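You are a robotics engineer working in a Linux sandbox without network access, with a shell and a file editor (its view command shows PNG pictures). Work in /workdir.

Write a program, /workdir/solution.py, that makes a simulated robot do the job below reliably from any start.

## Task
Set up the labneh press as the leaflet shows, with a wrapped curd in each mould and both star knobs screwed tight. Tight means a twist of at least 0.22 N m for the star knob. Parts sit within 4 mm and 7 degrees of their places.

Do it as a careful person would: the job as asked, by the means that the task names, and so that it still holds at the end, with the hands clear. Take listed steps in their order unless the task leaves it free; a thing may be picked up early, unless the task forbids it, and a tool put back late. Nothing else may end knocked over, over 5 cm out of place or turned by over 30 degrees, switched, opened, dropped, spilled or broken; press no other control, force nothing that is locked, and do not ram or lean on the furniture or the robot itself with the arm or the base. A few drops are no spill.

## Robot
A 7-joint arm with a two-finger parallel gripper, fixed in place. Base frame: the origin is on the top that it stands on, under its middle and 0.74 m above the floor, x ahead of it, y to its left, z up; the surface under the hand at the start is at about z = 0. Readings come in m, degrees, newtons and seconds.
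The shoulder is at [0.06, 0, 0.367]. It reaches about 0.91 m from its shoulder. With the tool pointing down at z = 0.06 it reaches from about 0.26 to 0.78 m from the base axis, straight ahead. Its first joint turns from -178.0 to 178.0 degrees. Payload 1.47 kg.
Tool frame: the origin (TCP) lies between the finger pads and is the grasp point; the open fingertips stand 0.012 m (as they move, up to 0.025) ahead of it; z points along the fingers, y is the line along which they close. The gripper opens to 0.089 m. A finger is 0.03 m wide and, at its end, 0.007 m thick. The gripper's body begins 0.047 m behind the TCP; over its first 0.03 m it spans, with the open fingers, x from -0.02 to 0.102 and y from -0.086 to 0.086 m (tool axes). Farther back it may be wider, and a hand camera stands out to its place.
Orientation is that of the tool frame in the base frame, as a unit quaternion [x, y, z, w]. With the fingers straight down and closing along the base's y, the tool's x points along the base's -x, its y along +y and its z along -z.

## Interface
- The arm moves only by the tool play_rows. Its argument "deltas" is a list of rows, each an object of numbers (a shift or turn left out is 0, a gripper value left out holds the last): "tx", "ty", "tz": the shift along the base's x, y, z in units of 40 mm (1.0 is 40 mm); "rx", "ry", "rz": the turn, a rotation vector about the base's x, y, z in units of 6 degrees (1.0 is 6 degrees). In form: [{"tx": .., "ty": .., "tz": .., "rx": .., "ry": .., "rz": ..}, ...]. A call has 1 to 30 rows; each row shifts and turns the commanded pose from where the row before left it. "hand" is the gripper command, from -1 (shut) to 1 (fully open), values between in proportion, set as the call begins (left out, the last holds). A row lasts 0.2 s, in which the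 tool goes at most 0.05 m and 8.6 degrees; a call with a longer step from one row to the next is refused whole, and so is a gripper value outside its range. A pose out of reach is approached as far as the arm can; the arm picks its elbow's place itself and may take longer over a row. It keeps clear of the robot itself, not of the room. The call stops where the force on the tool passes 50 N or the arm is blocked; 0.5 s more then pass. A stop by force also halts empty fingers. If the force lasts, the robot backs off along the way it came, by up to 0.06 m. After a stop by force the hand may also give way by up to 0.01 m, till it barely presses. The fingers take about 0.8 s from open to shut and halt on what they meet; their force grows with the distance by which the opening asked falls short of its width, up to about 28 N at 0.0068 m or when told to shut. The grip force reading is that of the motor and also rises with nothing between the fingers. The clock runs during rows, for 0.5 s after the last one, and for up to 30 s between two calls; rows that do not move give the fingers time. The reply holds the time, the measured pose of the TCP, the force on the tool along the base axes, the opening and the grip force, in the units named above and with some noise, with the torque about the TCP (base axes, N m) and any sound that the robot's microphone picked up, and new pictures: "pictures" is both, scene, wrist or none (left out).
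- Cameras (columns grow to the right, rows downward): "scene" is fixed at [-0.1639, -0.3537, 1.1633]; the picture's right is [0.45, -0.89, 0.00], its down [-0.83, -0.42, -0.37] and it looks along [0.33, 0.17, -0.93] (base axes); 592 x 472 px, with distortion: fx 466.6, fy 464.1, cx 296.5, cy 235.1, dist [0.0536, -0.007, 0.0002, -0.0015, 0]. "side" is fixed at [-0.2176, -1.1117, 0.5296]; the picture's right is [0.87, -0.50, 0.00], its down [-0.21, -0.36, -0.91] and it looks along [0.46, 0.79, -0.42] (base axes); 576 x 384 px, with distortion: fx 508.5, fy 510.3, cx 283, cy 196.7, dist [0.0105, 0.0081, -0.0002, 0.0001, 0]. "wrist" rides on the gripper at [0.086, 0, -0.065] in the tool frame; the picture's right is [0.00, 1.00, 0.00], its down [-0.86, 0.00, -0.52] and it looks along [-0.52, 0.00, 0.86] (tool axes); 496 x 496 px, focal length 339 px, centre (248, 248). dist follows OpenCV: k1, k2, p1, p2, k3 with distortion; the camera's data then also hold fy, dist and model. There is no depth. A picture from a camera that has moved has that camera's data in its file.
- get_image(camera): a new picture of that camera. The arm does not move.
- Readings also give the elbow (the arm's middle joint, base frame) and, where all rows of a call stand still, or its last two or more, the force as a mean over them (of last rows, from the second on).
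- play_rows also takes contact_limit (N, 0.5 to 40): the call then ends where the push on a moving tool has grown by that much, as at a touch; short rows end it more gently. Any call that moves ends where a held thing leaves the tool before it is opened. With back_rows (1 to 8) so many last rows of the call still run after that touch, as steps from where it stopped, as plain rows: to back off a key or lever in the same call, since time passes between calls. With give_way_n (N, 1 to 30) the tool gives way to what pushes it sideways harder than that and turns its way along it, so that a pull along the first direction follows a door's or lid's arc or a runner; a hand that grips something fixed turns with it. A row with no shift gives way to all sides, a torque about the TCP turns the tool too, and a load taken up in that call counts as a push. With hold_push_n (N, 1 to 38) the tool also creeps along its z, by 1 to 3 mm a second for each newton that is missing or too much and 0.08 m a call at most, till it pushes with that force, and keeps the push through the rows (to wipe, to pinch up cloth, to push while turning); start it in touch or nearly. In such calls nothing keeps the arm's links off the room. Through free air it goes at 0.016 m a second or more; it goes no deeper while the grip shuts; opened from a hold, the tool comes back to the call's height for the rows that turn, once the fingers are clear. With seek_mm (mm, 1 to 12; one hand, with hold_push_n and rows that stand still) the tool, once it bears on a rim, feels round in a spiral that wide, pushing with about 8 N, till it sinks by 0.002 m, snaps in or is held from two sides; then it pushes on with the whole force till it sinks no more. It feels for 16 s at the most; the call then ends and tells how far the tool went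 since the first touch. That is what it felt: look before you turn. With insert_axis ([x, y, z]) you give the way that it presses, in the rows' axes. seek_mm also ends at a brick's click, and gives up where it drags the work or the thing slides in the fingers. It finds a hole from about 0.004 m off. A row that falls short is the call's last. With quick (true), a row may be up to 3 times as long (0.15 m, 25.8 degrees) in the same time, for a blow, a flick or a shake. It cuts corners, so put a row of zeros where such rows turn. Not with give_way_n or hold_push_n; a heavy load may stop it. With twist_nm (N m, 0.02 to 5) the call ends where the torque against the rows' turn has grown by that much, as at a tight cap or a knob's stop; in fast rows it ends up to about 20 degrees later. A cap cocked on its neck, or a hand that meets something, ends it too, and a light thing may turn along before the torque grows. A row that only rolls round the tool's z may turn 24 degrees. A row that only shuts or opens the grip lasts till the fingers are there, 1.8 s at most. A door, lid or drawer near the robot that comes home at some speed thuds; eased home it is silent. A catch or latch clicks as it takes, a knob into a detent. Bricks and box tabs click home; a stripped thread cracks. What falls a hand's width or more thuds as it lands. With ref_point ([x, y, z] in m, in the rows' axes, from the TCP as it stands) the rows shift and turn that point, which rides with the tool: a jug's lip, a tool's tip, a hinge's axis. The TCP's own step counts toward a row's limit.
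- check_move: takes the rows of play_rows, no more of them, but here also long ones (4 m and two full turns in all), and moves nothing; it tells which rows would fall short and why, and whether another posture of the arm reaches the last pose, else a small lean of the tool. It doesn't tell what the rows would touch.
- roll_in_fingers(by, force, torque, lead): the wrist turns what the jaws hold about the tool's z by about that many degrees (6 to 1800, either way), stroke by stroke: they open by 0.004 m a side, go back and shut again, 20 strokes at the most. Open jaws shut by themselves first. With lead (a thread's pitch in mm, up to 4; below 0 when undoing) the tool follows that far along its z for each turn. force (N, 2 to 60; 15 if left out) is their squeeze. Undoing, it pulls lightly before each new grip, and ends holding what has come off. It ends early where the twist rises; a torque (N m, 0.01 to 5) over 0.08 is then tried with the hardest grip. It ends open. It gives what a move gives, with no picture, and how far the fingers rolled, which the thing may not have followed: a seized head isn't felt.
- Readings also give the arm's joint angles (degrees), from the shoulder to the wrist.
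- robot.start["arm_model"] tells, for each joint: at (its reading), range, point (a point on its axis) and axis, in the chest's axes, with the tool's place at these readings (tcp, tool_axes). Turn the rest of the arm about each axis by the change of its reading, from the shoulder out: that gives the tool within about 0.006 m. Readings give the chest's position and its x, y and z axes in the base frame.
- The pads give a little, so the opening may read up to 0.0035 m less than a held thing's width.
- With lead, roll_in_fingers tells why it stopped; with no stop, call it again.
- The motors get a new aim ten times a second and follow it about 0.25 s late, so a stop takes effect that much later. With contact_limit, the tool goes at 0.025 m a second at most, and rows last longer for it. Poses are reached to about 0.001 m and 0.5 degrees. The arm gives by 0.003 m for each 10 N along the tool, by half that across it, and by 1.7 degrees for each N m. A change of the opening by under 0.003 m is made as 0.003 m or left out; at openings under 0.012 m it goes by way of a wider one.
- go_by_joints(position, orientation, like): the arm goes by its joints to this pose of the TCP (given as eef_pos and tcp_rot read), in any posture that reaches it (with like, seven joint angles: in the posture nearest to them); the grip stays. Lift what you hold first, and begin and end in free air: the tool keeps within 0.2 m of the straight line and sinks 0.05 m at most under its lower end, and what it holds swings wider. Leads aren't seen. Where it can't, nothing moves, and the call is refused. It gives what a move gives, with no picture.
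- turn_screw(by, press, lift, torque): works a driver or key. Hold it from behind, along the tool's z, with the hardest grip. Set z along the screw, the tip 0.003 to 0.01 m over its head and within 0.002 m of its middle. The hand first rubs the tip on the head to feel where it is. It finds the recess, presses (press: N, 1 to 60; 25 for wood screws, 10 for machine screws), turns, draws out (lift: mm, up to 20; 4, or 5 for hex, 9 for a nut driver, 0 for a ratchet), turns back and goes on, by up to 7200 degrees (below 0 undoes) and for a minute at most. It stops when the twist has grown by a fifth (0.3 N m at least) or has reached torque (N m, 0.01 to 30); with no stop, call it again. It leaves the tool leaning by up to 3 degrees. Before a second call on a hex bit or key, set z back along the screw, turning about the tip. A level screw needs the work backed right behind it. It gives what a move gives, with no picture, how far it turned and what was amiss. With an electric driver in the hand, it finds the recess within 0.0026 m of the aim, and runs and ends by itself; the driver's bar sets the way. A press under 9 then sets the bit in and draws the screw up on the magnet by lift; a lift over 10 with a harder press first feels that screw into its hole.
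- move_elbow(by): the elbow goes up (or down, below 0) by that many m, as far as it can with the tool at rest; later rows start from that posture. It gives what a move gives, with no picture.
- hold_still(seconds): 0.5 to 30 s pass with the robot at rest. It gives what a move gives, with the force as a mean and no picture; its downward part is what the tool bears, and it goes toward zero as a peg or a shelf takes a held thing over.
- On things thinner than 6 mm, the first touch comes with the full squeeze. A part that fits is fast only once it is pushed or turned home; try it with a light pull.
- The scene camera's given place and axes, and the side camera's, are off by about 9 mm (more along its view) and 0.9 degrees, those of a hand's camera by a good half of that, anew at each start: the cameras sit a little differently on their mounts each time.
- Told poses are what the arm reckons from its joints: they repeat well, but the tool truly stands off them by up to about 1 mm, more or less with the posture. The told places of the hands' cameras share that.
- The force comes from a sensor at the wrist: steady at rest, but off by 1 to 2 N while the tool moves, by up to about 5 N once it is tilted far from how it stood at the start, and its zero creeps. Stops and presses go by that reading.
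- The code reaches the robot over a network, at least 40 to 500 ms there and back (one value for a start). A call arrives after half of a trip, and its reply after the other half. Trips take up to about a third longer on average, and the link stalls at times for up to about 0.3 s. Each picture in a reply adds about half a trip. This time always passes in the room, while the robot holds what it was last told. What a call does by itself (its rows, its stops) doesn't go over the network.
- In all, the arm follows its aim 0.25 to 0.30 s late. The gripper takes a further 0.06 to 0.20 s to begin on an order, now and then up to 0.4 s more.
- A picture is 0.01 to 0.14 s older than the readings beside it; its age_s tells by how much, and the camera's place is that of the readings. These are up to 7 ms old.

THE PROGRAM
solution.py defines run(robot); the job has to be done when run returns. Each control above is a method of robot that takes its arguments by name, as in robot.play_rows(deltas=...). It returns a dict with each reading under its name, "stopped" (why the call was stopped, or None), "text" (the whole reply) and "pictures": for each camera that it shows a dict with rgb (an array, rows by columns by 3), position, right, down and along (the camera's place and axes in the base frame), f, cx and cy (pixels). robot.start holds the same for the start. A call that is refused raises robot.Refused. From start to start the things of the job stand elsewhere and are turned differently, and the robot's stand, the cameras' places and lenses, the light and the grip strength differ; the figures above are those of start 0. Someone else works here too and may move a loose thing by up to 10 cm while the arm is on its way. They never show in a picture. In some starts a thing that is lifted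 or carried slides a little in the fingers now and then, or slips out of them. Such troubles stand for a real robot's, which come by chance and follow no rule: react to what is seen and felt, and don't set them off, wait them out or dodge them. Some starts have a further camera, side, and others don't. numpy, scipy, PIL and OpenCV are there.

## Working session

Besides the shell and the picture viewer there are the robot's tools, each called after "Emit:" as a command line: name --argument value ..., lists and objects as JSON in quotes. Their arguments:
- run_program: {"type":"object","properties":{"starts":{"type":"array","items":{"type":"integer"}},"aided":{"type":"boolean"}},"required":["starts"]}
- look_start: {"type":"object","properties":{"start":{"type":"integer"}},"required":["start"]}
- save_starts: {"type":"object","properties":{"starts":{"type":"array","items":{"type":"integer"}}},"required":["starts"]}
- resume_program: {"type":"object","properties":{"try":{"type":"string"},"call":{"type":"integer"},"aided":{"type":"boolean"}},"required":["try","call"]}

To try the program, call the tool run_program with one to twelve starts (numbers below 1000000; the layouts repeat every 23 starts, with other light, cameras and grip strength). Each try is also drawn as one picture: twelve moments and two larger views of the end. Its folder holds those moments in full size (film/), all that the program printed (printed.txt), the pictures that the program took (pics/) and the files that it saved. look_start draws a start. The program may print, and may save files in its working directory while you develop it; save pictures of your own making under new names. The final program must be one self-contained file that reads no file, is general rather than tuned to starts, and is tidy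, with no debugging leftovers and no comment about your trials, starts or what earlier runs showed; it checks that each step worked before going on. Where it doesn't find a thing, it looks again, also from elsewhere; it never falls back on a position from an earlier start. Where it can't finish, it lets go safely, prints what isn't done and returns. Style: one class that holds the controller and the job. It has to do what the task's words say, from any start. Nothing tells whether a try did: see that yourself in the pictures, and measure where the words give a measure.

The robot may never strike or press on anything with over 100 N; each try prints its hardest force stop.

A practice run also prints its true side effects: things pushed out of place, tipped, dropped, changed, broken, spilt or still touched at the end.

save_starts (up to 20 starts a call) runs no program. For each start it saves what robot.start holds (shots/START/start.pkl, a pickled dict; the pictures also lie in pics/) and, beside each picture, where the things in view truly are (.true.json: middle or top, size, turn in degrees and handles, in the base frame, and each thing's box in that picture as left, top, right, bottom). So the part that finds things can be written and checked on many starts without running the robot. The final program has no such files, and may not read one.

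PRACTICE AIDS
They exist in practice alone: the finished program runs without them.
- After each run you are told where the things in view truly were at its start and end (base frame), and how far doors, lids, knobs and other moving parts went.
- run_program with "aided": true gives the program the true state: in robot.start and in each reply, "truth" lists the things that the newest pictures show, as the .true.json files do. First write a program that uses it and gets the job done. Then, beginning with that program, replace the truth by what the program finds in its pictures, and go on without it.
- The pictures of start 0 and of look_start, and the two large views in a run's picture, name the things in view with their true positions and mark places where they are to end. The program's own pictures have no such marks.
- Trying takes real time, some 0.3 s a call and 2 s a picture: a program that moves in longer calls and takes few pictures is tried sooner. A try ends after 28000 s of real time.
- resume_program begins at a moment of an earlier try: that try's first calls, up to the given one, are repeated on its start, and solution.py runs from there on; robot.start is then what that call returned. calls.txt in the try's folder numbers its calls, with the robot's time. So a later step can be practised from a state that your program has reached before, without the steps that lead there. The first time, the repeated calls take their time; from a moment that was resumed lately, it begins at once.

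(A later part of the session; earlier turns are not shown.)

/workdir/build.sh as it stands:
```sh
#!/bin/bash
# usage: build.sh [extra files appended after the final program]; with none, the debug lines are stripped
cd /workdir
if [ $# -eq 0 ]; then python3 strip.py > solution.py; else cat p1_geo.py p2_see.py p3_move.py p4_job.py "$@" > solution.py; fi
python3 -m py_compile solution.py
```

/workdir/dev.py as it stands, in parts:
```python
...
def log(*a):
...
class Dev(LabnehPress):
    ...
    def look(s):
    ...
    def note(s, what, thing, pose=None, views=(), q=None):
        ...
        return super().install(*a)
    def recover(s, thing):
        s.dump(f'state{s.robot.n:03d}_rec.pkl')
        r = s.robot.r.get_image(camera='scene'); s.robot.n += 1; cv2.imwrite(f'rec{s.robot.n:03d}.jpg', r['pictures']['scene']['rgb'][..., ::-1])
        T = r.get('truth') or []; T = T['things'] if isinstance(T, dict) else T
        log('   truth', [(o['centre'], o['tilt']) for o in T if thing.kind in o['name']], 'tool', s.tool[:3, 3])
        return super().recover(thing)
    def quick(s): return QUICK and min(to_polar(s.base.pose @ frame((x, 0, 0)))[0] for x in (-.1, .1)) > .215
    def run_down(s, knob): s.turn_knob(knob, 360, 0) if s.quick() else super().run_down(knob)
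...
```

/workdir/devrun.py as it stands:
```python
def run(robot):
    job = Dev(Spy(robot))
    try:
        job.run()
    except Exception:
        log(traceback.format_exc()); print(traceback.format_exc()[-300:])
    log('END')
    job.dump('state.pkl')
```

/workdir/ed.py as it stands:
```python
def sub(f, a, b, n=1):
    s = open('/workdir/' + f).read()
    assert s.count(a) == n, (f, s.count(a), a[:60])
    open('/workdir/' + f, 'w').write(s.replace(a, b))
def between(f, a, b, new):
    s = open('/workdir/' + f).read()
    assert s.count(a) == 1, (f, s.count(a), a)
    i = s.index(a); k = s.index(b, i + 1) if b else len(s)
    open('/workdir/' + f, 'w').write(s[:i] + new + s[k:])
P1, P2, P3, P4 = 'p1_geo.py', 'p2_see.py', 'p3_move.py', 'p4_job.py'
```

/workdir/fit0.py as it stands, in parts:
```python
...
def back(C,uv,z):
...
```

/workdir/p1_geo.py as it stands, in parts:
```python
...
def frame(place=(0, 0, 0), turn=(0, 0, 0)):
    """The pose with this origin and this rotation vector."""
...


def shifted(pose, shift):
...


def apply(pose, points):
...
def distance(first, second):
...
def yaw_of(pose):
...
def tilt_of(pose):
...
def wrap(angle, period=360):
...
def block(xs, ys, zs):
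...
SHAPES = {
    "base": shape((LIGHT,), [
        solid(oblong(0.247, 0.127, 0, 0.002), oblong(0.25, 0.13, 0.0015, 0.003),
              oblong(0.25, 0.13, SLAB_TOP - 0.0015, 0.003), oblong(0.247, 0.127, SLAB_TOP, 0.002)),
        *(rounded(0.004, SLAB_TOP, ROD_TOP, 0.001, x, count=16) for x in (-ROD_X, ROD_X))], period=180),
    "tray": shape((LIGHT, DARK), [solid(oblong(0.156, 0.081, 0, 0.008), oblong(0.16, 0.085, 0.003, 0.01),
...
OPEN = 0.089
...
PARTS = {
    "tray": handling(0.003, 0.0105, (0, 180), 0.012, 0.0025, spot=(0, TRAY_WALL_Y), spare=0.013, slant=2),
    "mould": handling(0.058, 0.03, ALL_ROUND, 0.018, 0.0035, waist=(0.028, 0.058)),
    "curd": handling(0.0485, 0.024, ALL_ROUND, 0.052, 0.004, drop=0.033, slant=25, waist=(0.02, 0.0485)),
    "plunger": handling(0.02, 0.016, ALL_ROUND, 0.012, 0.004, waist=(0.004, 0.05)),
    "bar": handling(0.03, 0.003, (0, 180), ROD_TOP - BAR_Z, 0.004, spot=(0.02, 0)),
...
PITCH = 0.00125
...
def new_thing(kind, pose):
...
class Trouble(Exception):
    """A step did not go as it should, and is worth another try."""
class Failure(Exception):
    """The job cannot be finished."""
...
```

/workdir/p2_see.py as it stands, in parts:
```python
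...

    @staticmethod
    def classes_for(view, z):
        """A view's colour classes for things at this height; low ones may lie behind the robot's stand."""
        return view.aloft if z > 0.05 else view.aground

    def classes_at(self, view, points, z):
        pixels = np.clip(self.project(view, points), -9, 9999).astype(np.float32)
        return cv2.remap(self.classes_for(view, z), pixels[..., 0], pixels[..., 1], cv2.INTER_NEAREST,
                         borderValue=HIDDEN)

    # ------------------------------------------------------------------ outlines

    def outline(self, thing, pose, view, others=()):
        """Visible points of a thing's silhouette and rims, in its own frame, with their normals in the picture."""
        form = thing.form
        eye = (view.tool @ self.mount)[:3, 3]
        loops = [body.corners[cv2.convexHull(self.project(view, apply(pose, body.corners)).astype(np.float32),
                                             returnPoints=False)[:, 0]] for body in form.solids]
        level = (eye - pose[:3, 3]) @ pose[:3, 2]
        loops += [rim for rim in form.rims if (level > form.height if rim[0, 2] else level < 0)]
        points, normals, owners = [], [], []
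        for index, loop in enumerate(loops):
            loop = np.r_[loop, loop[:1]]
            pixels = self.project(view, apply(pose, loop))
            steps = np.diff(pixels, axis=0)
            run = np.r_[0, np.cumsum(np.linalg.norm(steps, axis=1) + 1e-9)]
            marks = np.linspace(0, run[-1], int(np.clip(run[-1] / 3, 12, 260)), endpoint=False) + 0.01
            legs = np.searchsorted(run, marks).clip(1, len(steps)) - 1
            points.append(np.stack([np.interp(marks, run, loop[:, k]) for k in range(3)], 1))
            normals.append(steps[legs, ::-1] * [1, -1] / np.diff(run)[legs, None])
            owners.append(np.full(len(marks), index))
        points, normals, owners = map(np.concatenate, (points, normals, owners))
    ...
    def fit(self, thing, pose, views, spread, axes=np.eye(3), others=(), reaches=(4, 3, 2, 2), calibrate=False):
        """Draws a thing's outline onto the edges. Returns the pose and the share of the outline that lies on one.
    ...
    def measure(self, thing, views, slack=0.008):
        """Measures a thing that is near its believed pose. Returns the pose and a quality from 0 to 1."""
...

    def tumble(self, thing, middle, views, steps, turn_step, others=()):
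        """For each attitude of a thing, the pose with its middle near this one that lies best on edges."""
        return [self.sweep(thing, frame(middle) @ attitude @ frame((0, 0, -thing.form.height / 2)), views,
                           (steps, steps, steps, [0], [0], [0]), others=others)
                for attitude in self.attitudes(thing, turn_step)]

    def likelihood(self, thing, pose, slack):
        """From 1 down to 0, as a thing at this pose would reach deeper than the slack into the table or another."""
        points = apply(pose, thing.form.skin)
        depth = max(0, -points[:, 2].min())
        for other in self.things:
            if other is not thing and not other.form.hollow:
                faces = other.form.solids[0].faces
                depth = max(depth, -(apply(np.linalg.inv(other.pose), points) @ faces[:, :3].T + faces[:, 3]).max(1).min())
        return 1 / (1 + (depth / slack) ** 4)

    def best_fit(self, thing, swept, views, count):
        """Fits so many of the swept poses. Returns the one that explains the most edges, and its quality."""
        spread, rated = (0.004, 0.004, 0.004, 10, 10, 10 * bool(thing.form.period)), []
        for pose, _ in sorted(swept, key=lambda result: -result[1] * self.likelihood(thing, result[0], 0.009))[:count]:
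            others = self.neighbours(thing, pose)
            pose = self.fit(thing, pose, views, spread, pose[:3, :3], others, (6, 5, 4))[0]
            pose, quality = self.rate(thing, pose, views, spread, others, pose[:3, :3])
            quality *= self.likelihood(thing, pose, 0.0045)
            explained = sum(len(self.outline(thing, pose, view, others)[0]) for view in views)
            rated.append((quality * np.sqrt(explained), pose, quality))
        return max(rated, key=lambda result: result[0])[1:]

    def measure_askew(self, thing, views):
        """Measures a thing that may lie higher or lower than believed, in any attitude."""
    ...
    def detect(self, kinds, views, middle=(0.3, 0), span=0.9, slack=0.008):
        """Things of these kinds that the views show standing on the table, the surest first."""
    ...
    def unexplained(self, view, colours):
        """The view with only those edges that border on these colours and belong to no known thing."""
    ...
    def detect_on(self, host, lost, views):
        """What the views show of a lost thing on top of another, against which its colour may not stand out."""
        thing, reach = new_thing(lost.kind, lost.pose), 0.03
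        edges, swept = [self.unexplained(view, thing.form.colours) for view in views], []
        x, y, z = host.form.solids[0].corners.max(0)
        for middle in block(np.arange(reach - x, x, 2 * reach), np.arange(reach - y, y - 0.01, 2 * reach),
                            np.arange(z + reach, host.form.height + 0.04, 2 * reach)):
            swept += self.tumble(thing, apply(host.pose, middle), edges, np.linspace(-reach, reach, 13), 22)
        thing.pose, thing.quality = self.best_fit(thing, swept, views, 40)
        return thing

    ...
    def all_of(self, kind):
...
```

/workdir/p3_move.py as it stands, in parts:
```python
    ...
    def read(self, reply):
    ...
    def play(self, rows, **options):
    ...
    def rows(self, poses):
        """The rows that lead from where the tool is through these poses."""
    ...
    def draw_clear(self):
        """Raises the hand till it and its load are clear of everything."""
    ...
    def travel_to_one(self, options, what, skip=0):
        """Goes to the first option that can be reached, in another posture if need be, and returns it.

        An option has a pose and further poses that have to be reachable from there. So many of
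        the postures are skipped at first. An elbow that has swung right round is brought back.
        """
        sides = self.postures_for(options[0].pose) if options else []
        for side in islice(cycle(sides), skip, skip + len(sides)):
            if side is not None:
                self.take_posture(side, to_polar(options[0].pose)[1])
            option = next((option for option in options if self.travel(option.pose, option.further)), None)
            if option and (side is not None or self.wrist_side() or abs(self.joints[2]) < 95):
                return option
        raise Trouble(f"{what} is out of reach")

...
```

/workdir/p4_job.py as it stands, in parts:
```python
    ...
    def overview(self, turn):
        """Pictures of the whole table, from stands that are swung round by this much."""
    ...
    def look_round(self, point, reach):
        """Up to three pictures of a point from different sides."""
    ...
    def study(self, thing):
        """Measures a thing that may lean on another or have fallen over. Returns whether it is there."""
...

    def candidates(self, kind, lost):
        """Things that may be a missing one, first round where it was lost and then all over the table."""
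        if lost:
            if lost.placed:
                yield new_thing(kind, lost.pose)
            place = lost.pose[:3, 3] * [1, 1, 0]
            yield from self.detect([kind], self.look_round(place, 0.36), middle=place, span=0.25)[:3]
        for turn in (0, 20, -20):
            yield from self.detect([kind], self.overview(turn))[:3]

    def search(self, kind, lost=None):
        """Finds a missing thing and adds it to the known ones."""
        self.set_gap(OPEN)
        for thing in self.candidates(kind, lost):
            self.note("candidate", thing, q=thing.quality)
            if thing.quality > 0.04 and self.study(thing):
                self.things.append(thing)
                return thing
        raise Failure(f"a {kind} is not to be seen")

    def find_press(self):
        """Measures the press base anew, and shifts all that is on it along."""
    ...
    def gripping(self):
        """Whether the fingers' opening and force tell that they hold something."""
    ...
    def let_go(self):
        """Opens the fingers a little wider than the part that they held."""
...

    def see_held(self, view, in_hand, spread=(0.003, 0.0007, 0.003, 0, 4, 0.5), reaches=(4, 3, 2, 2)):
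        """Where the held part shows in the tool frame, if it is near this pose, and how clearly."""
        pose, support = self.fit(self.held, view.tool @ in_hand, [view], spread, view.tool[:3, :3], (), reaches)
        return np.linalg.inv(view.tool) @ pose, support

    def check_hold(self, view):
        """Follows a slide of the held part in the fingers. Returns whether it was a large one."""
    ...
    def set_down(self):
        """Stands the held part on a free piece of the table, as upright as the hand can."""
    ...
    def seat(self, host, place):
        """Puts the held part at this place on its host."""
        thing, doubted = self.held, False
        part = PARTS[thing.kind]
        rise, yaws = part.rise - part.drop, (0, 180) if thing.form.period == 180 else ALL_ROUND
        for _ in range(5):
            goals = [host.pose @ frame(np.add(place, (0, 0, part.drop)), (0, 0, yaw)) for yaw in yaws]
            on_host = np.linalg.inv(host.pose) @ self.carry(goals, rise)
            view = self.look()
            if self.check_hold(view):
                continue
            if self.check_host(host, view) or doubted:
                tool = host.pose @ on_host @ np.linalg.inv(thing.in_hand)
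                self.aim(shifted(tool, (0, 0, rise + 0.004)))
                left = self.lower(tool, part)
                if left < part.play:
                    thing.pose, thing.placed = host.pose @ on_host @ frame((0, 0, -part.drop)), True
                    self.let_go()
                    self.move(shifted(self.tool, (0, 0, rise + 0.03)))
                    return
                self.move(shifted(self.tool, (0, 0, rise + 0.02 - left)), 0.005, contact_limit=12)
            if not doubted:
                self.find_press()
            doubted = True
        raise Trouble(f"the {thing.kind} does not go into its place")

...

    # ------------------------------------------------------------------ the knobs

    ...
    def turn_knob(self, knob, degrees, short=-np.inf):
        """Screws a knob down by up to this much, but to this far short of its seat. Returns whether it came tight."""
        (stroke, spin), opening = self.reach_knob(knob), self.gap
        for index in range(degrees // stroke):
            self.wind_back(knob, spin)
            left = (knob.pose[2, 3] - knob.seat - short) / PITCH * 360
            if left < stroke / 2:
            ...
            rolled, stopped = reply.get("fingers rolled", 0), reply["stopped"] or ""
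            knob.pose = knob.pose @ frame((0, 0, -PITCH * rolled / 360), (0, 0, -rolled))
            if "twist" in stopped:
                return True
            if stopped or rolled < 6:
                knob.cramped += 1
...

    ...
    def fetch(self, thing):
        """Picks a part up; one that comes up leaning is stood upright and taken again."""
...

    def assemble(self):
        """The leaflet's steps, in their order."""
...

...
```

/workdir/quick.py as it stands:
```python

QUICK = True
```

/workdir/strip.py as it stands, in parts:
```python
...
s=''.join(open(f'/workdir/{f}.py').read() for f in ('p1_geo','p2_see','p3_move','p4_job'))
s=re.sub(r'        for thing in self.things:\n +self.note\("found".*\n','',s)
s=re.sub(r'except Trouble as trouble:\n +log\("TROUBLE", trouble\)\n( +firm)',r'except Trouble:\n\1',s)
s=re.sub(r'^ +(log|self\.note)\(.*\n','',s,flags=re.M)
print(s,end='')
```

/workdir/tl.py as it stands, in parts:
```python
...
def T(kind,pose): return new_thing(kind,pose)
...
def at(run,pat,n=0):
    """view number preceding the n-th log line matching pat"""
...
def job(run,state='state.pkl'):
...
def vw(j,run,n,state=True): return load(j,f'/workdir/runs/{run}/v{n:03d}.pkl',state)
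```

```bash
cd /workdir && cat > t_study.py <<'E'
from tl import *
import os,re
for run in sorted(os.listdir('runs')):
    if run[:3] not in sys.argv[1:]: continue
    j=job(run)
    for n,l in at(run,r'^study'):
        m=re.match(r'study (\w+) \[(.*?)\] yaw (\S+) tilt (\S+) q (\S+) err \[(.*?)\] true tilt (\S+)',l)
        if not m or float(m[5])<.2: continue
        kind=m[1];V=[vw(j,run,k) for k in (n-2,n-1,n)];T_=V[-1].p['truth'];T_=T_['things'] if isinstance(T_,dict) else T_
        o=np.array(m[2].split(),float)
        tr=min([t for t in T_ if kind in t['name']],key=lambda t:np.linalg.norm(o-t['centre']))
        c=np.array(tr['centre']);h=SHAPES[kind].height/2
        j.things=[t for t in j.things if not(t.kind==kind and np.linalg.norm(t.pose[:2,3]-c[:2])<.03)]
        th=T(kind,frame((c[0]+.004,c[1]-.003,max(0,c[2]-h-.004)),(0,0,float(m[3]))));t0=time.time()
        p,q=j.measure_askew(th,V)
        print(run[1:],kind,'true',tr['tilt'],'old',m[4],m[5],m[6],'| new %.1f %.2f'%(tilt_of(p),q),((apply(p,(0,0,h))-c)*1e3).round(1),round(time.time()-t0),flush=True)
E
timeout 570 python3 t_study.py 025 026 027
```

```text
25_start25 bar true 0 old 0.0 0.91 -1.3  0.8  0.  | new 0.0 0.91 [-1.4  0.8  0. ] 1
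25_start25 bar true 0 old 0.0 0.87 0.1 1.  0.  | new 0.0 0.87 [0.1 1.  0. ] 2
25_start25 bar true 0 old 0.0 0.90 -0.7  0.6 -0.  | new 0.0 0.91 [-0.7  0.6  0. ] 2
25_start30 mould true 0 old 0.0 0.95 -0.4  0.1 -0.  | new 0.0 0.95 [-0.4  0.1 -0. ] 3
25_start30 bar true 0 old 0.0 0.95 -0.3  0.5  0.  | new 0.0 0.96 [-0.3  0.5  0. ] 2
25_start32 bar true 0 old 0.0 0.93 0.9 0.6 0.  | new 0.0 0.93 [0.9 0.7 0. ] 1
25_start35 tray true 0 old 0.0 0.69 0.7 0.5 0.  | new 0.0 0.70 [0.7 0.4 0. ] 5
25_start35 mould true 0 old 0.0 0.84  0.5 -0.  -0.  | new 0.0 0.84 [ 0.5 -0.  -0. ] 3
25_start35 curd true 13 old 12.4 0.84 -0.4  0.2  0.2 | new 12.3 0.85 [-0.3  0.2  0.2] 1
25_start35 curd true 0 old 0.0 0.77  0.7 -0.2 -0.4 | new 0.0 0.77 [ 0.7 -0.2  0. ] 2
25_start35 plunger true 0 old 0.0 0.73  0.2  0.4 -0.  | new 0.0 0.72 [0.4 0.4 0. ] 2
25_start35 bar true 0 old 0.0 0.81 -0.2 -0.3  0.  | new 0.0 0.81 [-0.2 -0.3  0. ] 1
25_start35 bar true 0 old 0.0 0.81 -0.3 -0.3 -0.  | new 0.0 0.81 [-0.3 -0.3  0. ] 1
25_start35 bar true 0 old 0.0 0.82 -0.1 -0.4  0.  | new 0.0 0.81 [-0.1 -0.4  0. ] 1
25_start35 bar true 0 old 0.0 0.82 -0.  -0.1  0.  | new 0.0 0.81 [-0.  -0.1  0. ] 1
25_start35 bar true 0 old 0.0 0.80 -0.  -0.1  0.  | new 0.0 0.80 [-0.  -0.1  0. ] 1
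25_start35 bar true 0 old 0.0 0.81 -0.2 -0.2  0.  | new 0.0 0.81 [-0.2 -0.2  0. ] 1
25_start35 bar true 0 old 0.0 0.82 -0.1 -0.1  0.  | new 0.0 0.81 [-0.1 -0.1 -0. ] 1
25_start44 mould true 0 old 0.0 0.83 -0.7 -0.7  0.  | new 0.0 0.84 [-0.7 -0.7  0. ] 3
25_start44 mould true 0 old 0.0 0.52  0.2 -0.4 -0.  | new 0.0 0.52 [ 0.2 -0.4  0. ] 3
25_start44 mould true 0 old 0.0 0.54 0.5 0.1 0.  | new 0.0 0.54 [0.5 0.1 0. ] 3
25_start44 mould true 0 old 0.0 0.79 -0.2 -0.3 -0.  | new 0.0 0.79 [-0.2 -0.3  0. ] 3
25_start44 mould true 0 old 0.0 0.80 -0.3 -0.5  0.  | new 0.0 0.80 [-0.3 -0.5  0. ] 3
25_start44 plunger true 0 old 0.0 0.74  0.2 -0.7 -0.  | new 0.0 0.74 [ 0.2 -0.7  0. ] 2
25_start44 bar true 0 old 0.0 0.94 -0.5 -0.2  0.  | new 0.0 0.94 [-0.5 -0.2  0. ] 1
25_start44 bar true 0 old 0.0 0.86 -0.6  0.   0.  | new 0.0 0.86 [-0.6  0.   0. ] 1
26_start35 mould true 0 old 0.0 0.89 -0.2  0.4 -0.  | new 0.0 0.89 [-0.2  0.4  0. ] 3
26_start35 curd true 13 old 12.7 0.88 0.1 0.2 0.3 | new 12.7 0.88 [0.1 0.2 0.3] 1
26_start35 curd true 0 old 0.0 0.81  0.9 -0.2 -0.6 | new 0.0 0.82 [ 0.8 -0.2  0. ] 2
26_start39 curd true 90 old 88.2 0.80  0.4 -0.7  0.7 | new 88.1 0.80 [ 0.4 -0.7  0.7] 1
26_start39 curd true 90 old 88.5 0.82  0.4 -0.6  0.6 | new 88.4 0.82 [ 0.4 -0.6  0.7] 2
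26_start39 curd true 90 old 88.5 0.78  0.3 -0.6  0.7 | new 88.4 0.80 [ 0.4 -0.6  0.6] 2
26_start39 curd true 90 old 88.5 0.83  0.3 -0.7  0.6 | new 88.5 0.82 [ 0.3 -0.7  0.6] 2
26_start39 curd true 90 old 88.3 0.82  0.2 -0.7  0.7 | new 88.3 0.81 [ 0.2 -0.7  0.7] 2
26_start39 curd true 90 old 88.5 0.83  0.3 -0.5  0.6 | new 88.4 0.82 [ 0.3 -0.5  0.6] 2
26_start39 curd true 90 old 88.0 0.80  0.2 -0.6  0.8 | new 88.1 0.79 [ 0.3 -0.6  0.7] 2
26_start50 curd true 0 old 0.0 0.84 -0.7  0.1  0.2 | new 0.0 0.84 [-0.7  0.1 -0. ] 1
26_start50 plunger true 0 old 0.0 0.83 -0.1  0.2 -0.  | new 0.0 0.83 [-0.1  0.2  0. ] 3
26_start51 mould true 0 old 0.0 0.92 -0.9  0.4  0.  | new 0.0 0.93 [-0.9  0.4  0. ] 3
26_start51 mould true 0 old 0.0 0.80 0.3 0.  0.  | new 0.0 0.80 [0.3 0.  0. ] 3
26_start60 tray true 0 old 0.0 0.74 0.  1.4 0.  | new 0.0 0.74 [-0.   1.4  0. ] 3
26_start60 curd true 0 old 0.0 0.82 -0.7  1.4  0.  | new 0.0 0.82 [-0.7  1.4  0. ] 2
27_start35 curd true 13 old 12.8 0.89 0.1 0.2 0.3 | new 12.8 0.88 [0.1 0.2 0.3] 1
27_start35 curd true 0 old 0.0 0.81  0.8  0.3 -0.  | new 0.0 0.81 [0.8 0.3 0. ] 2
27_start35 curd true 0 old 0.0 0.85  0.9 -0.2  0.  | new 0.0 0.85 [ 0.9 -0.2  0. ] 2
27_start35 curd true 0 old 0.0 0.80 0.8 0.5 0.  | new 0.0 0.80 [0.8 0.5 0. ] 2
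27_start39 curd true 0 old 0.0 0.84 -0.9 -0.7  0.  | new 0.0 0.84 [-0.9 -0.7  0. ] 1
27_start49 curd true 15 old 14.3 0.85  0.1 -0.1 -0.3 | new 14.3 0.85 [ 0.1 -0.1 -0.3] 1
27_start49 plunger true 0 old 0.0 0.81 0.1 0.6 0.  | new 0.0 0.81 [ 0.1  0.6 -0. ] 2
27_start49 plunger true 0 old 0.0 0.80 -0.5  0.8  0.  | new 0.0 0.80 [-0.5  0.8  0. ] 3
27_start54 curd true 0 old 0.0 0.88  0.4 -0.4  0.  | new 0.0 0.88 [ 0.4 -0.4  0. ] 1
27_start56 mould true 5 old 4.3 0.75 -0.3  0.2  0.1 | new 4.3 0.76 [-0.2  0.2  0.1] 3
27_start56 curd true 0 old 14.9 0.63 -0.5  1.8 -2.  | new 14.7 0.66 [-0.4  1.9 -2. ] 1
27_start56 curd true 0 old 0.0 0.80 -0.2  1.2  0.  | new 0.0 0.79 [-0.2  1.2  0. ] 2
27_start59 curd true 0 old 0.0 0.82 -0.4 -0.1  0.  | new 0.0 0.82 [-0.4 -0.1  0. ] 2
27_start59 plunger true 0 old 0.0 0.75  0.5 -0.2  0.  | new 0.0 0.76 [ 0.5 -0.2  0. ] 4
```

```bash
cd /workdir && cat > b.py <<'E'
from ed import *
between(P2,'''    def likelihood''','''    def best_fit''','''    def likelihood(self, thing, pose, slack):
        """From 1 down to 0, as a thing at this pose would reach deeper than the slack into the table or another."""
        points = apply(pose, np.r_[thing.form.skin, [thing.form.solids[0].corners.mean(0)]])
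        depths = [0, -points[:, 2].min()]
        for other in self.things:
            if other is not thing and not (other.form.hollow and other.form.radius > thing.form.radius):
                faces, local = other.form.solids[0].faces, apply(np.linalg.inv(other.pose), points)
                depths.append(-(local @ faces[:, :3].T + faces[:, 3]).max(1).min())
        return 1 / (1 + (max(depths) / slack) ** 4)

''')
between(P2,'''    @staticmethod
    def attitudes''','''    def tumble''','''    @staticmethod
    def attitudes(thing, step):
        """The ways, about a step apart, in which a thing may be turned; a long one only leans and swerves."""
        form, long = thing.form, thing.form.radius > 0.05
        yaws = yaw_of(thing.pose) + np.array([-step / 3, 0, step / 3] if long else [0])
        for tilt in range(0, 29, step // 2) if long else range(0, 91 if form.reversible else 181, step):
            count = 1 + int(210 / step * abs(np.sin(np.radians(tilt))) ** 0.5)
            for heading in np.arange(count) * 360 / count:
                for spin in range(0, 60, step) if form.period == 60 else yaws - heading:
                    yield frame(turn=(0, 0, heading)) @ frame(turn=(0, tilt, 0)) @ frame(turn=(0, 0, spin))

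''')
between(P2,'''        thing, reach = new_thing(lost.kind''','''        thing.pose, thing.quality = self.best_fit''','''        thing, tile = new_thing(lost.kind, lost.pose), 0.06
        edges, swept = [self.unexplained(view, thing.form.colours) for view in views], []
        low, high = host.form.solids[0].corners.min(0), host.form.solids[0].corners.max(0)
        xs, ys = (tile * (np.arange(count) - (count - 1) / 2) for count in np.ceil((high - low)[:2] / tile - 0.3))
        for middle in block(xs, ys, np.arange(high[2] + tile / 2, host.form.height + 0.04, tile)[:2]):
            swept += self.tumble(thing, apply(host.pose, middle), edges, np.linspace(-tile / 2, tile / 2, 13), 22)
''')
between(P4,'''    def candidates''','''    def search''','''    def candidates(self, kind, lost):
        """Things that may be a missing one: round where it was lost, all over the table, or on top of others."""
        if lost:
            if lost.pose[2, 3] > 0.02:
                yield new_thing(kind, lost.pose)
            place = lost.pose[:3, 3] * [1, 1, 0]
            yield from self.detect([kind], self.look_round(place, 0.36), middle=place, span=0.25)[:3]
        yield from self.detect([kind], self.overview(0))[:3]
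        if lost:
            hosts = [other for other in self.things if not other.placed and other.kind != "leaflet"]
            for host in sorted(hosts, key=lambda other: distance(other.pose, lost.pose) - 2 * other.form.radius)[:4]:
                yield self.detect_on(host, lost, self.look_round(apply(host.pose, (0, 0, 0.03)), 0.33))
        for turn in (20, -20):
            yield from self.detect([kind], self.overview(turn))[:3]

''')
between(P4,'''    @staticmethod
    def sits''','''    # ------------------------------------------------------------------ the knobs''','''    @staticmethod
    def sits(thing, goal):
        """Whether a part is in its place; a knob may be on its way down its rod."""
        offset = (thing.pose - goal) @ (0, 0, thing.form.height, 1)
        swerve = wrap(yaw_of(thing.pose) - yaw_of(goal), 180) * (thing.form.period == 180)
        return (np.hypot(*offset[:2]) < 0.0038 and -0.013 < offset[2] < 0.004 and abs(swerve) < 4
                and tilt_of(thing.pose) < PARTS[thing.kind].slant)

    def check_place(self, thing, goal):
        """Looks whether a part that was let go sits in its place; the tray could ride on a pin."""
        view, believed = self.look(), thing.pose
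        thing.pose, quality = self.measure(thing, [view], 0.004)
        self.note("placed", thing, thing.pose, [view], quality)
        log("   placed change", ((thing.pose - goal)[:3, 3] * 1000).round(2))
        if quality < 0.2 or not self.sits(thing, goal):
            thing.pose, views = believed, self.look_round(apply(goal, (0, 0, thing.form.height)), 0.22)
            thing.pose, quality = self.measure(thing, views, 0.004)
            self.note("placed2", thing, thing.pose, views, quality)
        if thing.kind == "tray":
            self.study(thing)
        if quality < 0.15 or not self.sits(thing, goal):
            raise Trouble(f"the {thing.kind} does not sit in its place")

    @staticmethod
    def settle(thing, goal):
        """Takes a part as placed: level, and but for a knob, at its seat's height."""
        x, y, top = apply(thing.pose, (0, 0, thing.form.height))
        z = top - thing.form.height if thing.kind == "knob" else goal[2, 3]
        thing.pose, thing.placed = frame((x, y, z), (0, 0, yaw_of(thing.pose))), True

''')
between(P4,'''    def recover''','''    def assemble''','''    def recover(self, thing, goal):
        """Sets a part down if it is still held, and else finds it again. Returns the part."""
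        thing.troubles += 1
        if self.held:
            self.play([{}] * 4)
            if self.gripping():
                self.draw_clear()
                self.set_down()
                return thing
            pose = self.tool @ thing.in_hand
            thing.pose = goal if np.hypot(*(pose - goal)[:2, 3]) < 0.01 else shifted(pose, (0, 0, -pose[2, 3]))
            self.let_go()
        self.draw_clear()
        if thing.placed:
            self.find_press()
        self.things = [other for other in self.things if other is not thing]
        return self.search(thing.kind, thing)

    def choose(self, kind, goal):
        """The loose part to go on with: one that has fallen into its place or onto others, else the least trouble."""
        loose = [thing for thing in self.all_of(kind) if not thing.placed] or [self.search(kind)]
        return min(loose, key=lambda thing: (not self.sits(thing, goal), thing.troubles - 3 * (thing.pose[2, 3] > 0.02)))

    def install(self, kind, host, place):
        """Fetches a part of this kind and seats it on its host, trying anew where that goes wrong."""
        def goal():
            return host.pose @ frame(place)

        thing = None
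        for attempt in range(10):
            try:
                if thing:
                    self.recover(thing, goal()).troubles = attempt
                thing = self.choose(kind, goal())
                if not self.sits(thing, goal()):
                    self.fetch(thing)
                    self.seat(host, place)
                    self.check_place(thing, goal())
                self.settle(thing, goal())
                if kind == "knob":
                    self.run_down(thing)
                return thing
            except Trouble as trouble:
                log("TROUBLE", trouble)
                reason = trouble
        raise Failure(str(reason))

''')
sub(P4,'''            if self.check_hold(view):
                continue
''','''            if self.check_hold(view):
                if thing.kind == "tray":
                    raise Trouble("the tray hangs from the fingertips")
                continue
''')
between(P4,'''    def see_held''','''        return np.linalg.inv(view.tool) @ pose, support''','''    def see_held(self, view, in_hand, spread=(0.003, 0.0007, 0.003, 3, 4, 0.5), reaches=(4, 3, 2, 2)):
        """Where the held part shows in the tool frame, if it is near this pose, and how clearly."""
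        spread = np.multiply(spread, (1, 1, 1, self.held.kind == "tray", 1, 1))  # pinched by one wall, it may droop
        pose, support = self.fit(self.held, view.tool @ in_hand, [view], spread, view.tool[:3, :3], (), reaches)
''')
sub(P4,'''            knob.pose = knob.pose @ frame((0, 0, -PITCH * rolled / 360), (0, 0, -rolled))
''','''            drift = (self.tool - tool)[:2, 3]
            knob.pose = shifted(knob.pose, (*drift, -PITCH * rolled / 360)) @ frame(turn=(0, 0, -rolled))
''')
sub(P4,'if stopped or rolled < 6:','if stopped or rolled < 6 or np.hypot(*drift) > 0.003:')
sub(P3,'abs(self.joints[2]) < 95):','(abs(self.joints[:2]) < (155, 110)).all()):')
sub(P3,'An elbow that has swung right round is brought back.','A shoulder that has swung near its limits is brought back.')
sub('devrun.py','def recover(s, thing):','def recover(s, thing, goal):')
sub('devrun.py','super().recover(thing)','super().recover(thing, goal)')
E
grep -c 'def recover' dev.py devrun.py; sed -i "s/sub('devrun.py'/sub('dev.py'/" b.py; python3 b.py; cat devrun.py | head -5; grep -n "def run" dev.py devrun.py
```

```text
dev.py:1
devrun.py:0
def run(robot):
    job = Dev(Spy(robot))
    try:
        job.run()
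    except Exception:
dev.py:58:    def run_down(s, knob): s.turn_knob(knob, 360, 0) if s.quick() else super().run_down(knob)
devrun.py:1:def run(robot):
```

```bash
cd /workdir && cat > b.py <<'E'
from ed import *
between(P4,'''        offset = (thing.pose - goal) @''','''    def check_place''','''        part, offset = PARTS[thing.kind], (thing.pose - goal) @ (0, 0, thing.form.height, 1)
        swerve = wrap(yaw_of(thing.pose) - yaw_of(goal), 180) * (thing.form.period == 180)
        return (np.hypot(*offset[:2]) < 0.005 and -0.013 < offset[2] < max(part.play, 0.0025) and abs(swerve) < 4
                and tilt_of(thing.pose) < part.slant)

''')
E
python3 b.py
cat > drops.py <<'E'


class Dev(Dev):
    """Practice only: lets parts fall on purpose, once per install, to exercise the recovery."""
    armed = False
    def install(s, kind, *a):
        s.rng = getattr(s, 'rng', None) or np.random.default_rng(int(abs(s.base.pose[:2, 3]).sum() * 1e7))
        s.armed = s.rng.random() < (0.75 if kind in ('tray', 'bar') else 0.55)
        return super().install(kind, *a)
    def seat(s, *a):
        s.seating = True
        try: return super().seat(*a)
        finally: s.seating = False
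    def follow(s, poses, **o):
        if s.armed and s.held and getattr(s, 'seating', False) and not o and len(poses) > 6:
            s.armed = False
            k = int(s.rng.integers(1, len(poses) - 2))
            super().follow(poses[:k])
            log('FORCED DROP', s.held.kind, k, len(poses))
            s.read(s.robot.play_rows(deltas=s.rows(poses[k:k + 2]), hand=float(min(1, 2 * (s.gap + .012) / OPEN - 1))))
            raise Trouble('forced drop')
        return super().follow(poses, **o)
E
./build.sh quick.py dev.py drops.py devrun.py && echo ok
```

```text
ok
```

Emit:
run_program --starts '[56,58,61,62,63,65,66,67]' --aided true

```text
start 56: the program ran to its end; ended at 806 s after 420 calls; force stops 0; side effects: none; picture: runs/028_start56/film.png
truly, at the start (base frame, m): press base middle [0.115, -0.225, 0.072], turned 13.0 degrees; whey tray middle [0.24, -0.013, 0.01], turned -128.0 degrees; press bar middle [0.187, 0.225, 0.009], turned -177.0 degrees; cheese mould middle [0.163, 0.347, 0.028], turned 135.0 degrees; wrapped curd middle [0.491, -0.462, 0.02], turned 168.0 degrees; wooden plunger middle [0.345, 0.132, 0.017], turned -56.0 degrees; thrust collar middle [0.326, -0.427, 0.005], turned -162.0 degrees; cheese mould middle [0.378, 0.453, 0.028], turned 41.0 degrees; wrapped curd middle [0.463, -0.109, 0.02], turned -168.0 degrees; wooden plunger middle [0.4, 0.317, 0.017], turned 62.0 degrees; thrust collar middle [0.358, -0.181, 0.005], turned 92.0 degrees; star knob middle [0.142, -0.38, 0.011], turned 83.0 degrees; star knob middle [0.259, -0.468, 0.011], turned -101.0 degrees; press leaflet middle [0.557, 0.35, 0.133], turned -88.0 degrees
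truly, at the end (base frame, m): press base middle [0.11, -0.207, 0.072], turned 19.0 degrees; whey tray middle [0.109, -0.207, 0.034], turned 19.0 degrees; press bar middle [0.187, 0.225, 0.009], turned -177.0 degrees; cheese mould middle [0.078, -0.215, 0.059], turned 110.0 degrees; wrapped curd middle [0.491, -0.462, 0.02], turned 168.0 degrees; wooden plunger middle [0.345, 0.132, 0.017], turned -56.0 degrees; thrust collar middle [0.326, -0.427, 0.005], turned -162.0 degrees; cheese mould middle [0.184, 0.433, 0.028], turned 57.0 degrees; wrapped curd middle [0.463, -0.109, 0.02], turned -168.0 degrees; wooden plunger middle [0.4, 0.317, 0.017], turned 62.0 degrees; thrust collar middle [0.358, -0.181, 0.005], turned 92.0 degrees; star knob middle [0.142, -0.38, 0.011], turned 83.0 degrees; star knob middle [0.259, -0.468, 0.011], turned -101.0 degrees; slate board middle [0.35, -0.315, 0.004], turned -90.0 degrees
Stopped because the mould is not in the fingers. Not done: mould, curd, plunger, bar, collar, knob, tightening the knobs

start 58: the program ran to its end; ended at 2395 s after 1217 calls; force stops 0; side effects: none; picture: runs/028_start58/film.png
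truly, at the start (base frame, m): press base middle [0.088, -0.424, 0.072], turned 114.0 degrees; whey tray middle [0.324, -0.296, 0.01], turned 160.0 degrees; press bar middle [0.203, -0.017, 0.009], turned -82.0 degrees; cheese mould middle [0.339, 0.346, 0.028], turned -126.0 degrees; wrapped curd middle [0.246, -0.436, 0.028], turned 16.0 degrees; wooden plunger middle [0.423, -0.065, 0.017], turned 94.0 degrees; thrust collar middle [0.308, -0.663, 0.005], turned -169.0 degrees; cheese mould middle [0.219, 0.166, 0.028], turned 85.0 degrees; wrapped curd middle [0.359, -0.547, 0.024], turned -85.0 degrees; wooden plunger middle [0.388, 0.127, 0.017], turned 153.0 degrees; thrust collar middle [0.508, -0.569, 0.005], turned 66.0 degrees; star knob middle [0.251, -0.682, 0.011], turned 180.0 degrees; star knob middle [0.415, -0.43, 0.011], turned -138.0 degrees; slate board middle [0.287, -0.501, 0.004], turned -79.0 degrees
truly, at the end (base frame, m): press base middle [0.088, -0.424, 0.072], turned 114.0 degrees; whey tray middle [0.088, -0.424, 0.034], turned 114.0 degrees; press bar middle [0.087, -0.424, 0.115], turned -66.0 degrees; cheese mould middle [0.071, -0.39, 0.056], turned 148.0 degrees; wrapped curd middle [0.101, -0.46, 0.052], turned -3.0 degrees; wooden plunger middle [0.072, -0.39, 0.089], turned -2.0 degrees; thrust collar middle [0.047, -0.333, 0.129], turned -114.0 degrees; cheese mould middle [0.102, -0.459, 0.056], turned -56.0 degrees; wrapped curd middle [0.07, -0.39, 0.052], turned -108.0 degrees; wooden plunger middle [0.102, -0.46, 0.089], turned 57.0 degrees; thrust collar middle [0.129, -0.515, 0.129], turned 37.0 degrees; star knob middle [0.057, -0.584, 0.011], turned -25.0 degrees; star knob middle [0.128, -0.515, 0.152], turned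 -171.0 degrees; slate board middle [0.287, -0.501, 0.004], turned -79.0 degrees; ring burr middle [0.21, -0.96, 0.011], turned -90.0 degrees
Stopped because the knob is out of reach. Not done: knob, tightening the knobs

start 61: the program ran to its end; ended at 1847 s after 807 calls; force stops 0; side effects: none; picture: runs/028_start61/film.png
truly, at the start (base frame, m): press base middle [0.216, -0.418, 0.072], turned -89.0 degrees; whey tray middle [0.197, -0.139, 0.01], turned 21.0 degrees; press bar middle [0.3, 0.07, 0.009], turned -90.0 degrees; cheese mould middle [0.199, 0.155, 0.028], turned -52.0 degrees; wrapped curd middle [0.37, -0.356, 0.02], turned -136.0 degrees; wooden plunger middle [0.356, -0.01, 0.017], turned -1.0 degrees; thrust collar middle [0.155, -0.647, 0.005], turned -151.0 degrees; cheese mould middle [0.383, 0.149, 0.028], turned 106.0 degrees; wrapped curd middle [0.084, -0.518, 0.02], turned -48.0 degrees; wooden plunger middle [0.428, -0.224, 0.017], turned 37.0 degrees; thrust collar middle [0.278, -0.778, 0.005], turned 122.0 degrees; star knob middle [0.201, -0.744, 0.011], turned -136.0 degrees; star knob middle [0.312, -0.648, 0.011], turned -47.0 degrees; slate board middle [0.35, -0.515, 0.004], turned -90.0 degrees
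truly, at the end (base frame, m): press base middle [0.216, -0.418, 0.072], turned -89.0 degrees; whey tray middle [0.216, -0.418, 0.034], turned -89.0 degrees; press bar middle [0.325, -0.354, 0.02], turned 102.0 degrees; cheese mould middle [0.217, -0.457, 0.056], turned -111.0 degrees; wrapped curd middle [0.212, -0.381, 0.052], turned -165.0 degrees; wooden plunger middle [0.214, -0.381, 0.089], turned -75.0 degrees; thrust collar middle [0.155, -0.647, 0.005], turned -151.0 degrees; cheese mould middle [0.214, -0.381, 0.056], turned 91.0 degrees; wrapped curd middle [0.218, -0.458, 0.052], turned -33.0 degrees; wooden plunger middle [0.218, -0.458, 0.089], turned 71.0 degrees; thrust collar middle [0.278, -0.778, 0.005], turned 122.0 degrees; star knob middle [0.201, -0.744, 0.011], turned -136.0 degrees; star knob middle [0.312, -0.648, 0.011], turned -47.0 degrees; slate board middle [0.35, -0.515, 0.004], turned -90.0 degrees
Stopped because a bar is not to be seen. Not done: bar, collar, knob, tightening the knobs

start 62: the program ran to its end; ended at 1284 s after 555 calls; force stops 0; side effects: none; picture: runs/028_start62/film.png
truly, at the start (base frame, m): press base middle [0.107, -0.191, 0.072], turned 2.0 degrees; whey tray middle [0.263, -0.009, 0.01], turned 179.0 degrees; press bar middle [0.309, 0.263, 0.009], turned -90.0 degrees; cheese mould middle [0.22, 0.506, 0.028], turned 167.0 degrees; wrapped curd middle [0.358, -0.469, 0.02], turned 44.0 degrees; wooden plunger middle [0.477, -0.083, 0.017], turned 51.0 degrees; thrust collar middle [0.382, -0.169, 0.005], turned 56.0 degrees; cheese mould middle [0.093, 0.262, 0.028], turned -95.0 degrees; wrapped curd middle [0.239, -0.307, 0.02], turned -16.0 degrees; wooden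 plunger middle [0.389, 0.134, 0.017], turned 142.0 degrees; thrust collar middle [0.241, -0.41, 0.005], turned -19.0 degrees; star knob middle [0.454, -0.194, 0.011], turned 37.0 degrees; star knob middle [0.499, -0.324, 0.011], turned -95.0 degrees; press leaflet middle [0.569, 0.364, 0.133], turned -92.0 degrees
truly, at the end (base frame, m): press base middle [0.12, -0.211, 0.072], turned -18.0 degrees; whey tray middle [0.116, -0.396, 0.01], turned -90.0 degrees; press bar middle [0.309, 0.263, 0.009], turned -90.0 degrees; cheese mould middle [0.22, 0.506, 0.028], turned 167.0 degrees; wrapped curd middle [0.358, -0.469, 0.02], turned 44.0 degrees; wooden plunger middle [0.477, -0.083, 0.017], turned 51.0 degrees; thrust collar middle [0.382, -0.169, 0.005], turned 56.0 degrees; cheese mould middle [0.093, 0.262, 0.028], turned -95.0 degrees; wrapped curd middle [0.241, -0.353, 0.02], turned -31.0 degrees; wooden plunger middle [0.389, 0.134, 0.017], turned 142.0 degrees; thrust collar middle [0.241, -0.41, 0.005], turned -19.0 degrees; star knob middle [0.454, -0.194, 0.011], turned 37.0 degrees; star knob middle [0.499, -0.324, 0.011], turned -95.0 degrees; slate board middle [0.35, -0.315, 0.004], turned -90.0 degrees
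Stopped because the tray hangs from the fingertips. Not done: tray, mould, curd, plunger, bar, collar, knob, tightening the knobs

start 63: the program ran to its end; ended at 1347 s after 698 calls; force stops 0; side effects: none; picture: runs/028_start63/film.png
truly, at the start (base frame, m): press base middle [0.123, -0.283, 0.072], turned 97.0 degrees; whey tray middle [0.203, 0.108, 0.01], turned -82.0 degrees; press bar middle [0.323, 0.183, 0.009], turned -87.0 degrees; cheese mould middle [0.137, 0.257, 0.028], turned -75.0 degrees; wrapped curd middle [0.454, -0.478, 0.02], turned -178.0 degrees; wooden plunger middle [0.37, 0.006, 0.017], turned -82.0 degrees; thrust collar middle [0.237, -0.502, 0.005], turned 72.0 degrees; cheese mould middle [0.456, -0.079, 0.028], turned 91.0 degrees; wrapped curd middle [0.407, -0.216, 0.02], turned 81.0 degrees; wooden plunger middle [0.394, 0.203, 0.017], turned -104.0 degrees; thrust collar middle [0.272, -0.234, 0.005], turned 123.0 degrees; star knob middle [0.28, -0.6, 0.011], turned -133.0 degrees; star knob middle [0.161, -0.574, 0.011], turned -164.0 degrees; slate board middle [0.35, -0.415, 0.004], turned -90.0 degrees
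truly, at the end (base frame, m): press base middle [0.123, -0.283, 0.072], turned 97.0 degrees; whey tray middle [0.123, -0.283, 0.034], turned 97.0 degrees; press bar middle [0.37, 0.05, 0.015], turned -137.0 degrees; cheese mould middle [0.128, -0.322, 0.056], turned -170.0 degrees; wooden plunger middle [0.118, -0.247, 0.089], turned -163.0 degrees; thrust collar middle [0.237, -0.502, 0.005], turned 72.0 degrees; cheese mould middle [0.118, -0.246, 0.056], turned 37.0 degrees; wrapped curd middle [0.126, -0.322, 0.052], turned -50.0 degrees; wooden plunger middle [0.127, -0.322, 0.089], turned 143.0 degrees; thrust collar middle [0.276, -0.23, 0.005], turned 127.0 degrees; star knob middle [0.28, -0.6, 0.011], turned -133.0 degrees; star knob middle [0.161, -0.574, 0.011], turned -164.0 degrees; press leaflet middle [0.579, 0.212, 0.133], turned -90.0 degrees
Stopped because a bar is not to be seen. Not done: bar, collar, knob, tightening the knobs

start 65: the program ran to its end; ended at 2104 s after 907 calls; force stops 0; side effects: none; picture: runs/028_start65/film.png
truly, at the start (base frame, m): press base middle [0.445, -0.13, 0.072], turned -12.0 degrees; whey tray middle [0.258, 0.036, 0.01], turned 6.0 degrees; press bar middle [0.294, 0.263, 0.009], turned -88.0 degrees; cheese mould middle [0.099, 0.348, 0.028], turned 17.0 degrees; wrapped curd middle [0.101, -0.412, 0.02], turned 157.0 degrees; wooden plunger middle [0.388, 0.277, 0.017], turned -83.0 degrees; thrust collar middle [0.231, -0.551, 0.005], turned -43.0 degrees; cheese mould middle [0.46, 0.047, 0.028], turned 177.0 degrees; wrapped curd middle [0.355, -0.437, 0.02], turned -162.0 degrees; wooden plunger middle [0.169, 0.229, 0.017], turned 73.0 degrees; thrust collar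 middle [0.103, -0.34, 0.005], turned -107.0 degrees; star knob middle [0.449, -0.363, 0.011], turned -4.0 degrees; star knob middle [0.184, -0.21, 0.011], turned 163.0 degrees; slate board middle [0.35, -0.315, 0.004], turned -90.0 degrees
truly, at the end (base frame, m): press base middle [0.445, -0.13, 0.072], turned -12.0 degrees; whey tray middle [0.446, -0.13, 0.034], turned -12.0 degrees; press bar middle [0.445, -0.13, 0.115], turned 168.0 degrees; cheese mould middle [0.484, -0.137, 0.056], turned -130.0 degrees; wrapped curd middle [0.484, -0.135, 0.052], turned -129.0 degrees; wooden plunger middle [0.484, -0.137, 0.089], turned -140.0 degrees; thrust collar middle [0.348, -0.11, 0.129], turned 103.0 degrees; cheese mould middle [0.41, -0.123, 0.056], turned 127.0 degrees; wrapped curd middle [0.41, -0.123, 0.052], turned -120.0 degrees; wooden plunger middle [0.41, -0.123, 0.089], turned -52.0 degrees; thrust collar middle [0.544, -0.151, 0.129], turned -28.0 degrees; star knob middle [0.24, -0.495, 0.011], turned 172.0 degrees; star knob middle [0.171, -0.394, 0.011], turned 15.0 degrees; slate board middle [0.35, -0.315, 0.004], turned -90.0 degrees; ring burr middle [0.21, -0.81, 0.011], turned -90.0 degrees
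Stopped because the knob is out of reach. Not done: knob, tightening the knobs

start 66: the program ran to its end; ended at 1766 s after 879 calls; force stops 0; side effects: none; picture: runs/028_start66/film.png
truly, at the start (base frame, m): press base middle [0.143, -0.31, 0.072], turned 89.0 degrees; whey tray middle [0.185, -0.073, 0.01], turned -101.0 degrees; press bar middle [0.33, 0.06, 0.009], turned -88.0 degrees; cheese mould middle [0.393, 0.228, 0.028], turned 178.0 degrees; wrapped curd middle [0.24, -0.645, 0.02], turned -107.0 degrees; wooden plunger middle [0.17, 0.289, 0.017], turned 14.0 degrees; thrust collar middle [0.16, -0.654, 0.005], turned -137.0 degrees; cheese mould middle [0.418, -0.147, 0.028], turned -14.0 degrees; wrapped curd middle [0.291, -0.229, 0.02], turned -90.0 degrees; wooden plunger middle [0.241, 0.105, 0.017], turned -172.0 degrees; thrust collar middle [0.377, -0.332, 0.005], turned 44.0 degrees; star knob middle [0.373, -0.707, 0.011], turned 87.0 degrees; star knob middle [0.244, -0.497, 0.011], turned -159.0 degrees; slate board middle [0.35, -0.465, 0.004], turned -90.0 degrees
truly, at the end (base frame, m): press base middle [0.143, -0.31, 0.072], turned 89.0 degrees; whey tray middle [0.143, -0.31, 0.034], turned -90.0 degrees; press bar middle [0.142, -0.31, 0.115], turned 89.0 degrees; cheese mould middle [0.143, -0.349, 0.056], turned 103.0 degrees; wrapped curd middle [0.143, -0.274, 0.052], turned -110.0 degrees; wooden plunger middle [0.143, -0.348, 0.089], turned -151.0 degrees; thrust collar middle [0.142, -0.411, 0.129], turned -136.0 degrees; cheese mould middle [0.143, -0.274, 0.056], turned -68.0 degrees; wrapped curd middle [0.143, -0.348, 0.052], turned -120.0 degrees; wooden plunger middle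 [0.143, -0.274, 0.089], turned 74.0 degrees; thrust collar middle [0.144, -0.211, 0.129], turned 62.0 degrees; star knob middle [0.588, -0.631, 0.011], turned 99.0 degrees; star knob middle [0.142, -0.41, 0.152], turned -166.0 degrees; slate board middle [0.35, -0.465, 0.004], turned -90.0 degrees
Stopped because the knob is out of reach. Not done: knob, tightening the knobs

start 67: the program ran to its end; ended at 520 s after 269 calls; force stops 0; side effects: press curd0 is still touched; picture: runs/028_start67/film.png
truly, at the start (base frame, m): press base middle [0.075, -0.336, 0.072], turned -3.0 degrees; whey tray middle [0.381, -0.329, 0.01], turned 0.0 degrees; press bar middle [0.305, 0.076, 0.009], turned -86.0 degrees; cheese mould middle [0.305, 0.278, 0.028], turned -53.0 degrees; wrapped curd middle [0.229, -0.166, 0.02], turned -170.0 degrees; wooden plunger middle [0.335, -0.098, 0.017], turned -25.0 degrees; thrust collar middle [0.457, -0.601, 0.005], turned 132.0 degrees; cheese mould middle [0.167, 0.009, 0.028], turned -81.0 degrees; wrapped curd middle [0.335, -0.733, 0.02], turned 13.0 degrees; wooden plunger middle [0.406, 0.164, 0.017], turned 93.0 degrees; thrust collar middle [0.247, -0.455, 0.005], turned 95.0 degrees; star knob middle [0.411, -0.737, 0.011], turned 97.0 degrees; star knob middle [0.091, -0.532, 0.011], turned 122.0 degrees; press leaflet middle [0.565, 0.137, 0.133], turned -93.0 degrees
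truly, at the end (base frame, m): press base middle [0.075, -0.336, 0.072], turned -3.0 degrees; whey tray middle [0.075, -0.336, 0.034], turned -4.0 degrees; press bar middle [0.305, 0.076, 0.009], turned -86.0 degrees; cheese mould middle [0.114, -0.339, 0.056], turned -147.0 degrees; wrapped curd middle [0.229, -0.167, 0.039], turned -169.0 degrees; wooden plunger middle [0.335, -0.098, 0.017], turned -25.0 degrees; thrust collar middle [0.457, -0.601, 0.005], turned 132.0 degrees; cheese mould middle [0.037, -0.334, 0.056], turned 140.0 degrees; wrapped curd middle [0.204, -0.582, 0.02], turned 8.0 degrees; wooden plunger middle [0.406, 0.164, 0.017], turned 93.0 degrees; thrust collar middle [0.247, -0.455, 0.005], turned 95.0 degrees; star knob middle [0.411, -0.737, 0.011], turned 97.0 degrees; star knob middle [0.091, -0.532, 0.011], turned 122.0 degrees; slate board middle [0.35, -0.515, 0.004], turned -90.0 degrees; press leaflet middle [0.565, 0.137, 0.133], turned -93.0 degrees
tion.py", line 1233, in set_down
    self.check_hold(self.look())
    ~~~~~~~~~~~~~~~^^^^^^^^^^^^^
  File "solution.py", line 1181, in check_hold
    before = thing.in_hand @ thing.seems
                             ^^^^^^^^^^^
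AttributeError: 'types.SimpleNamespace' object has no attribute 'seems'
```

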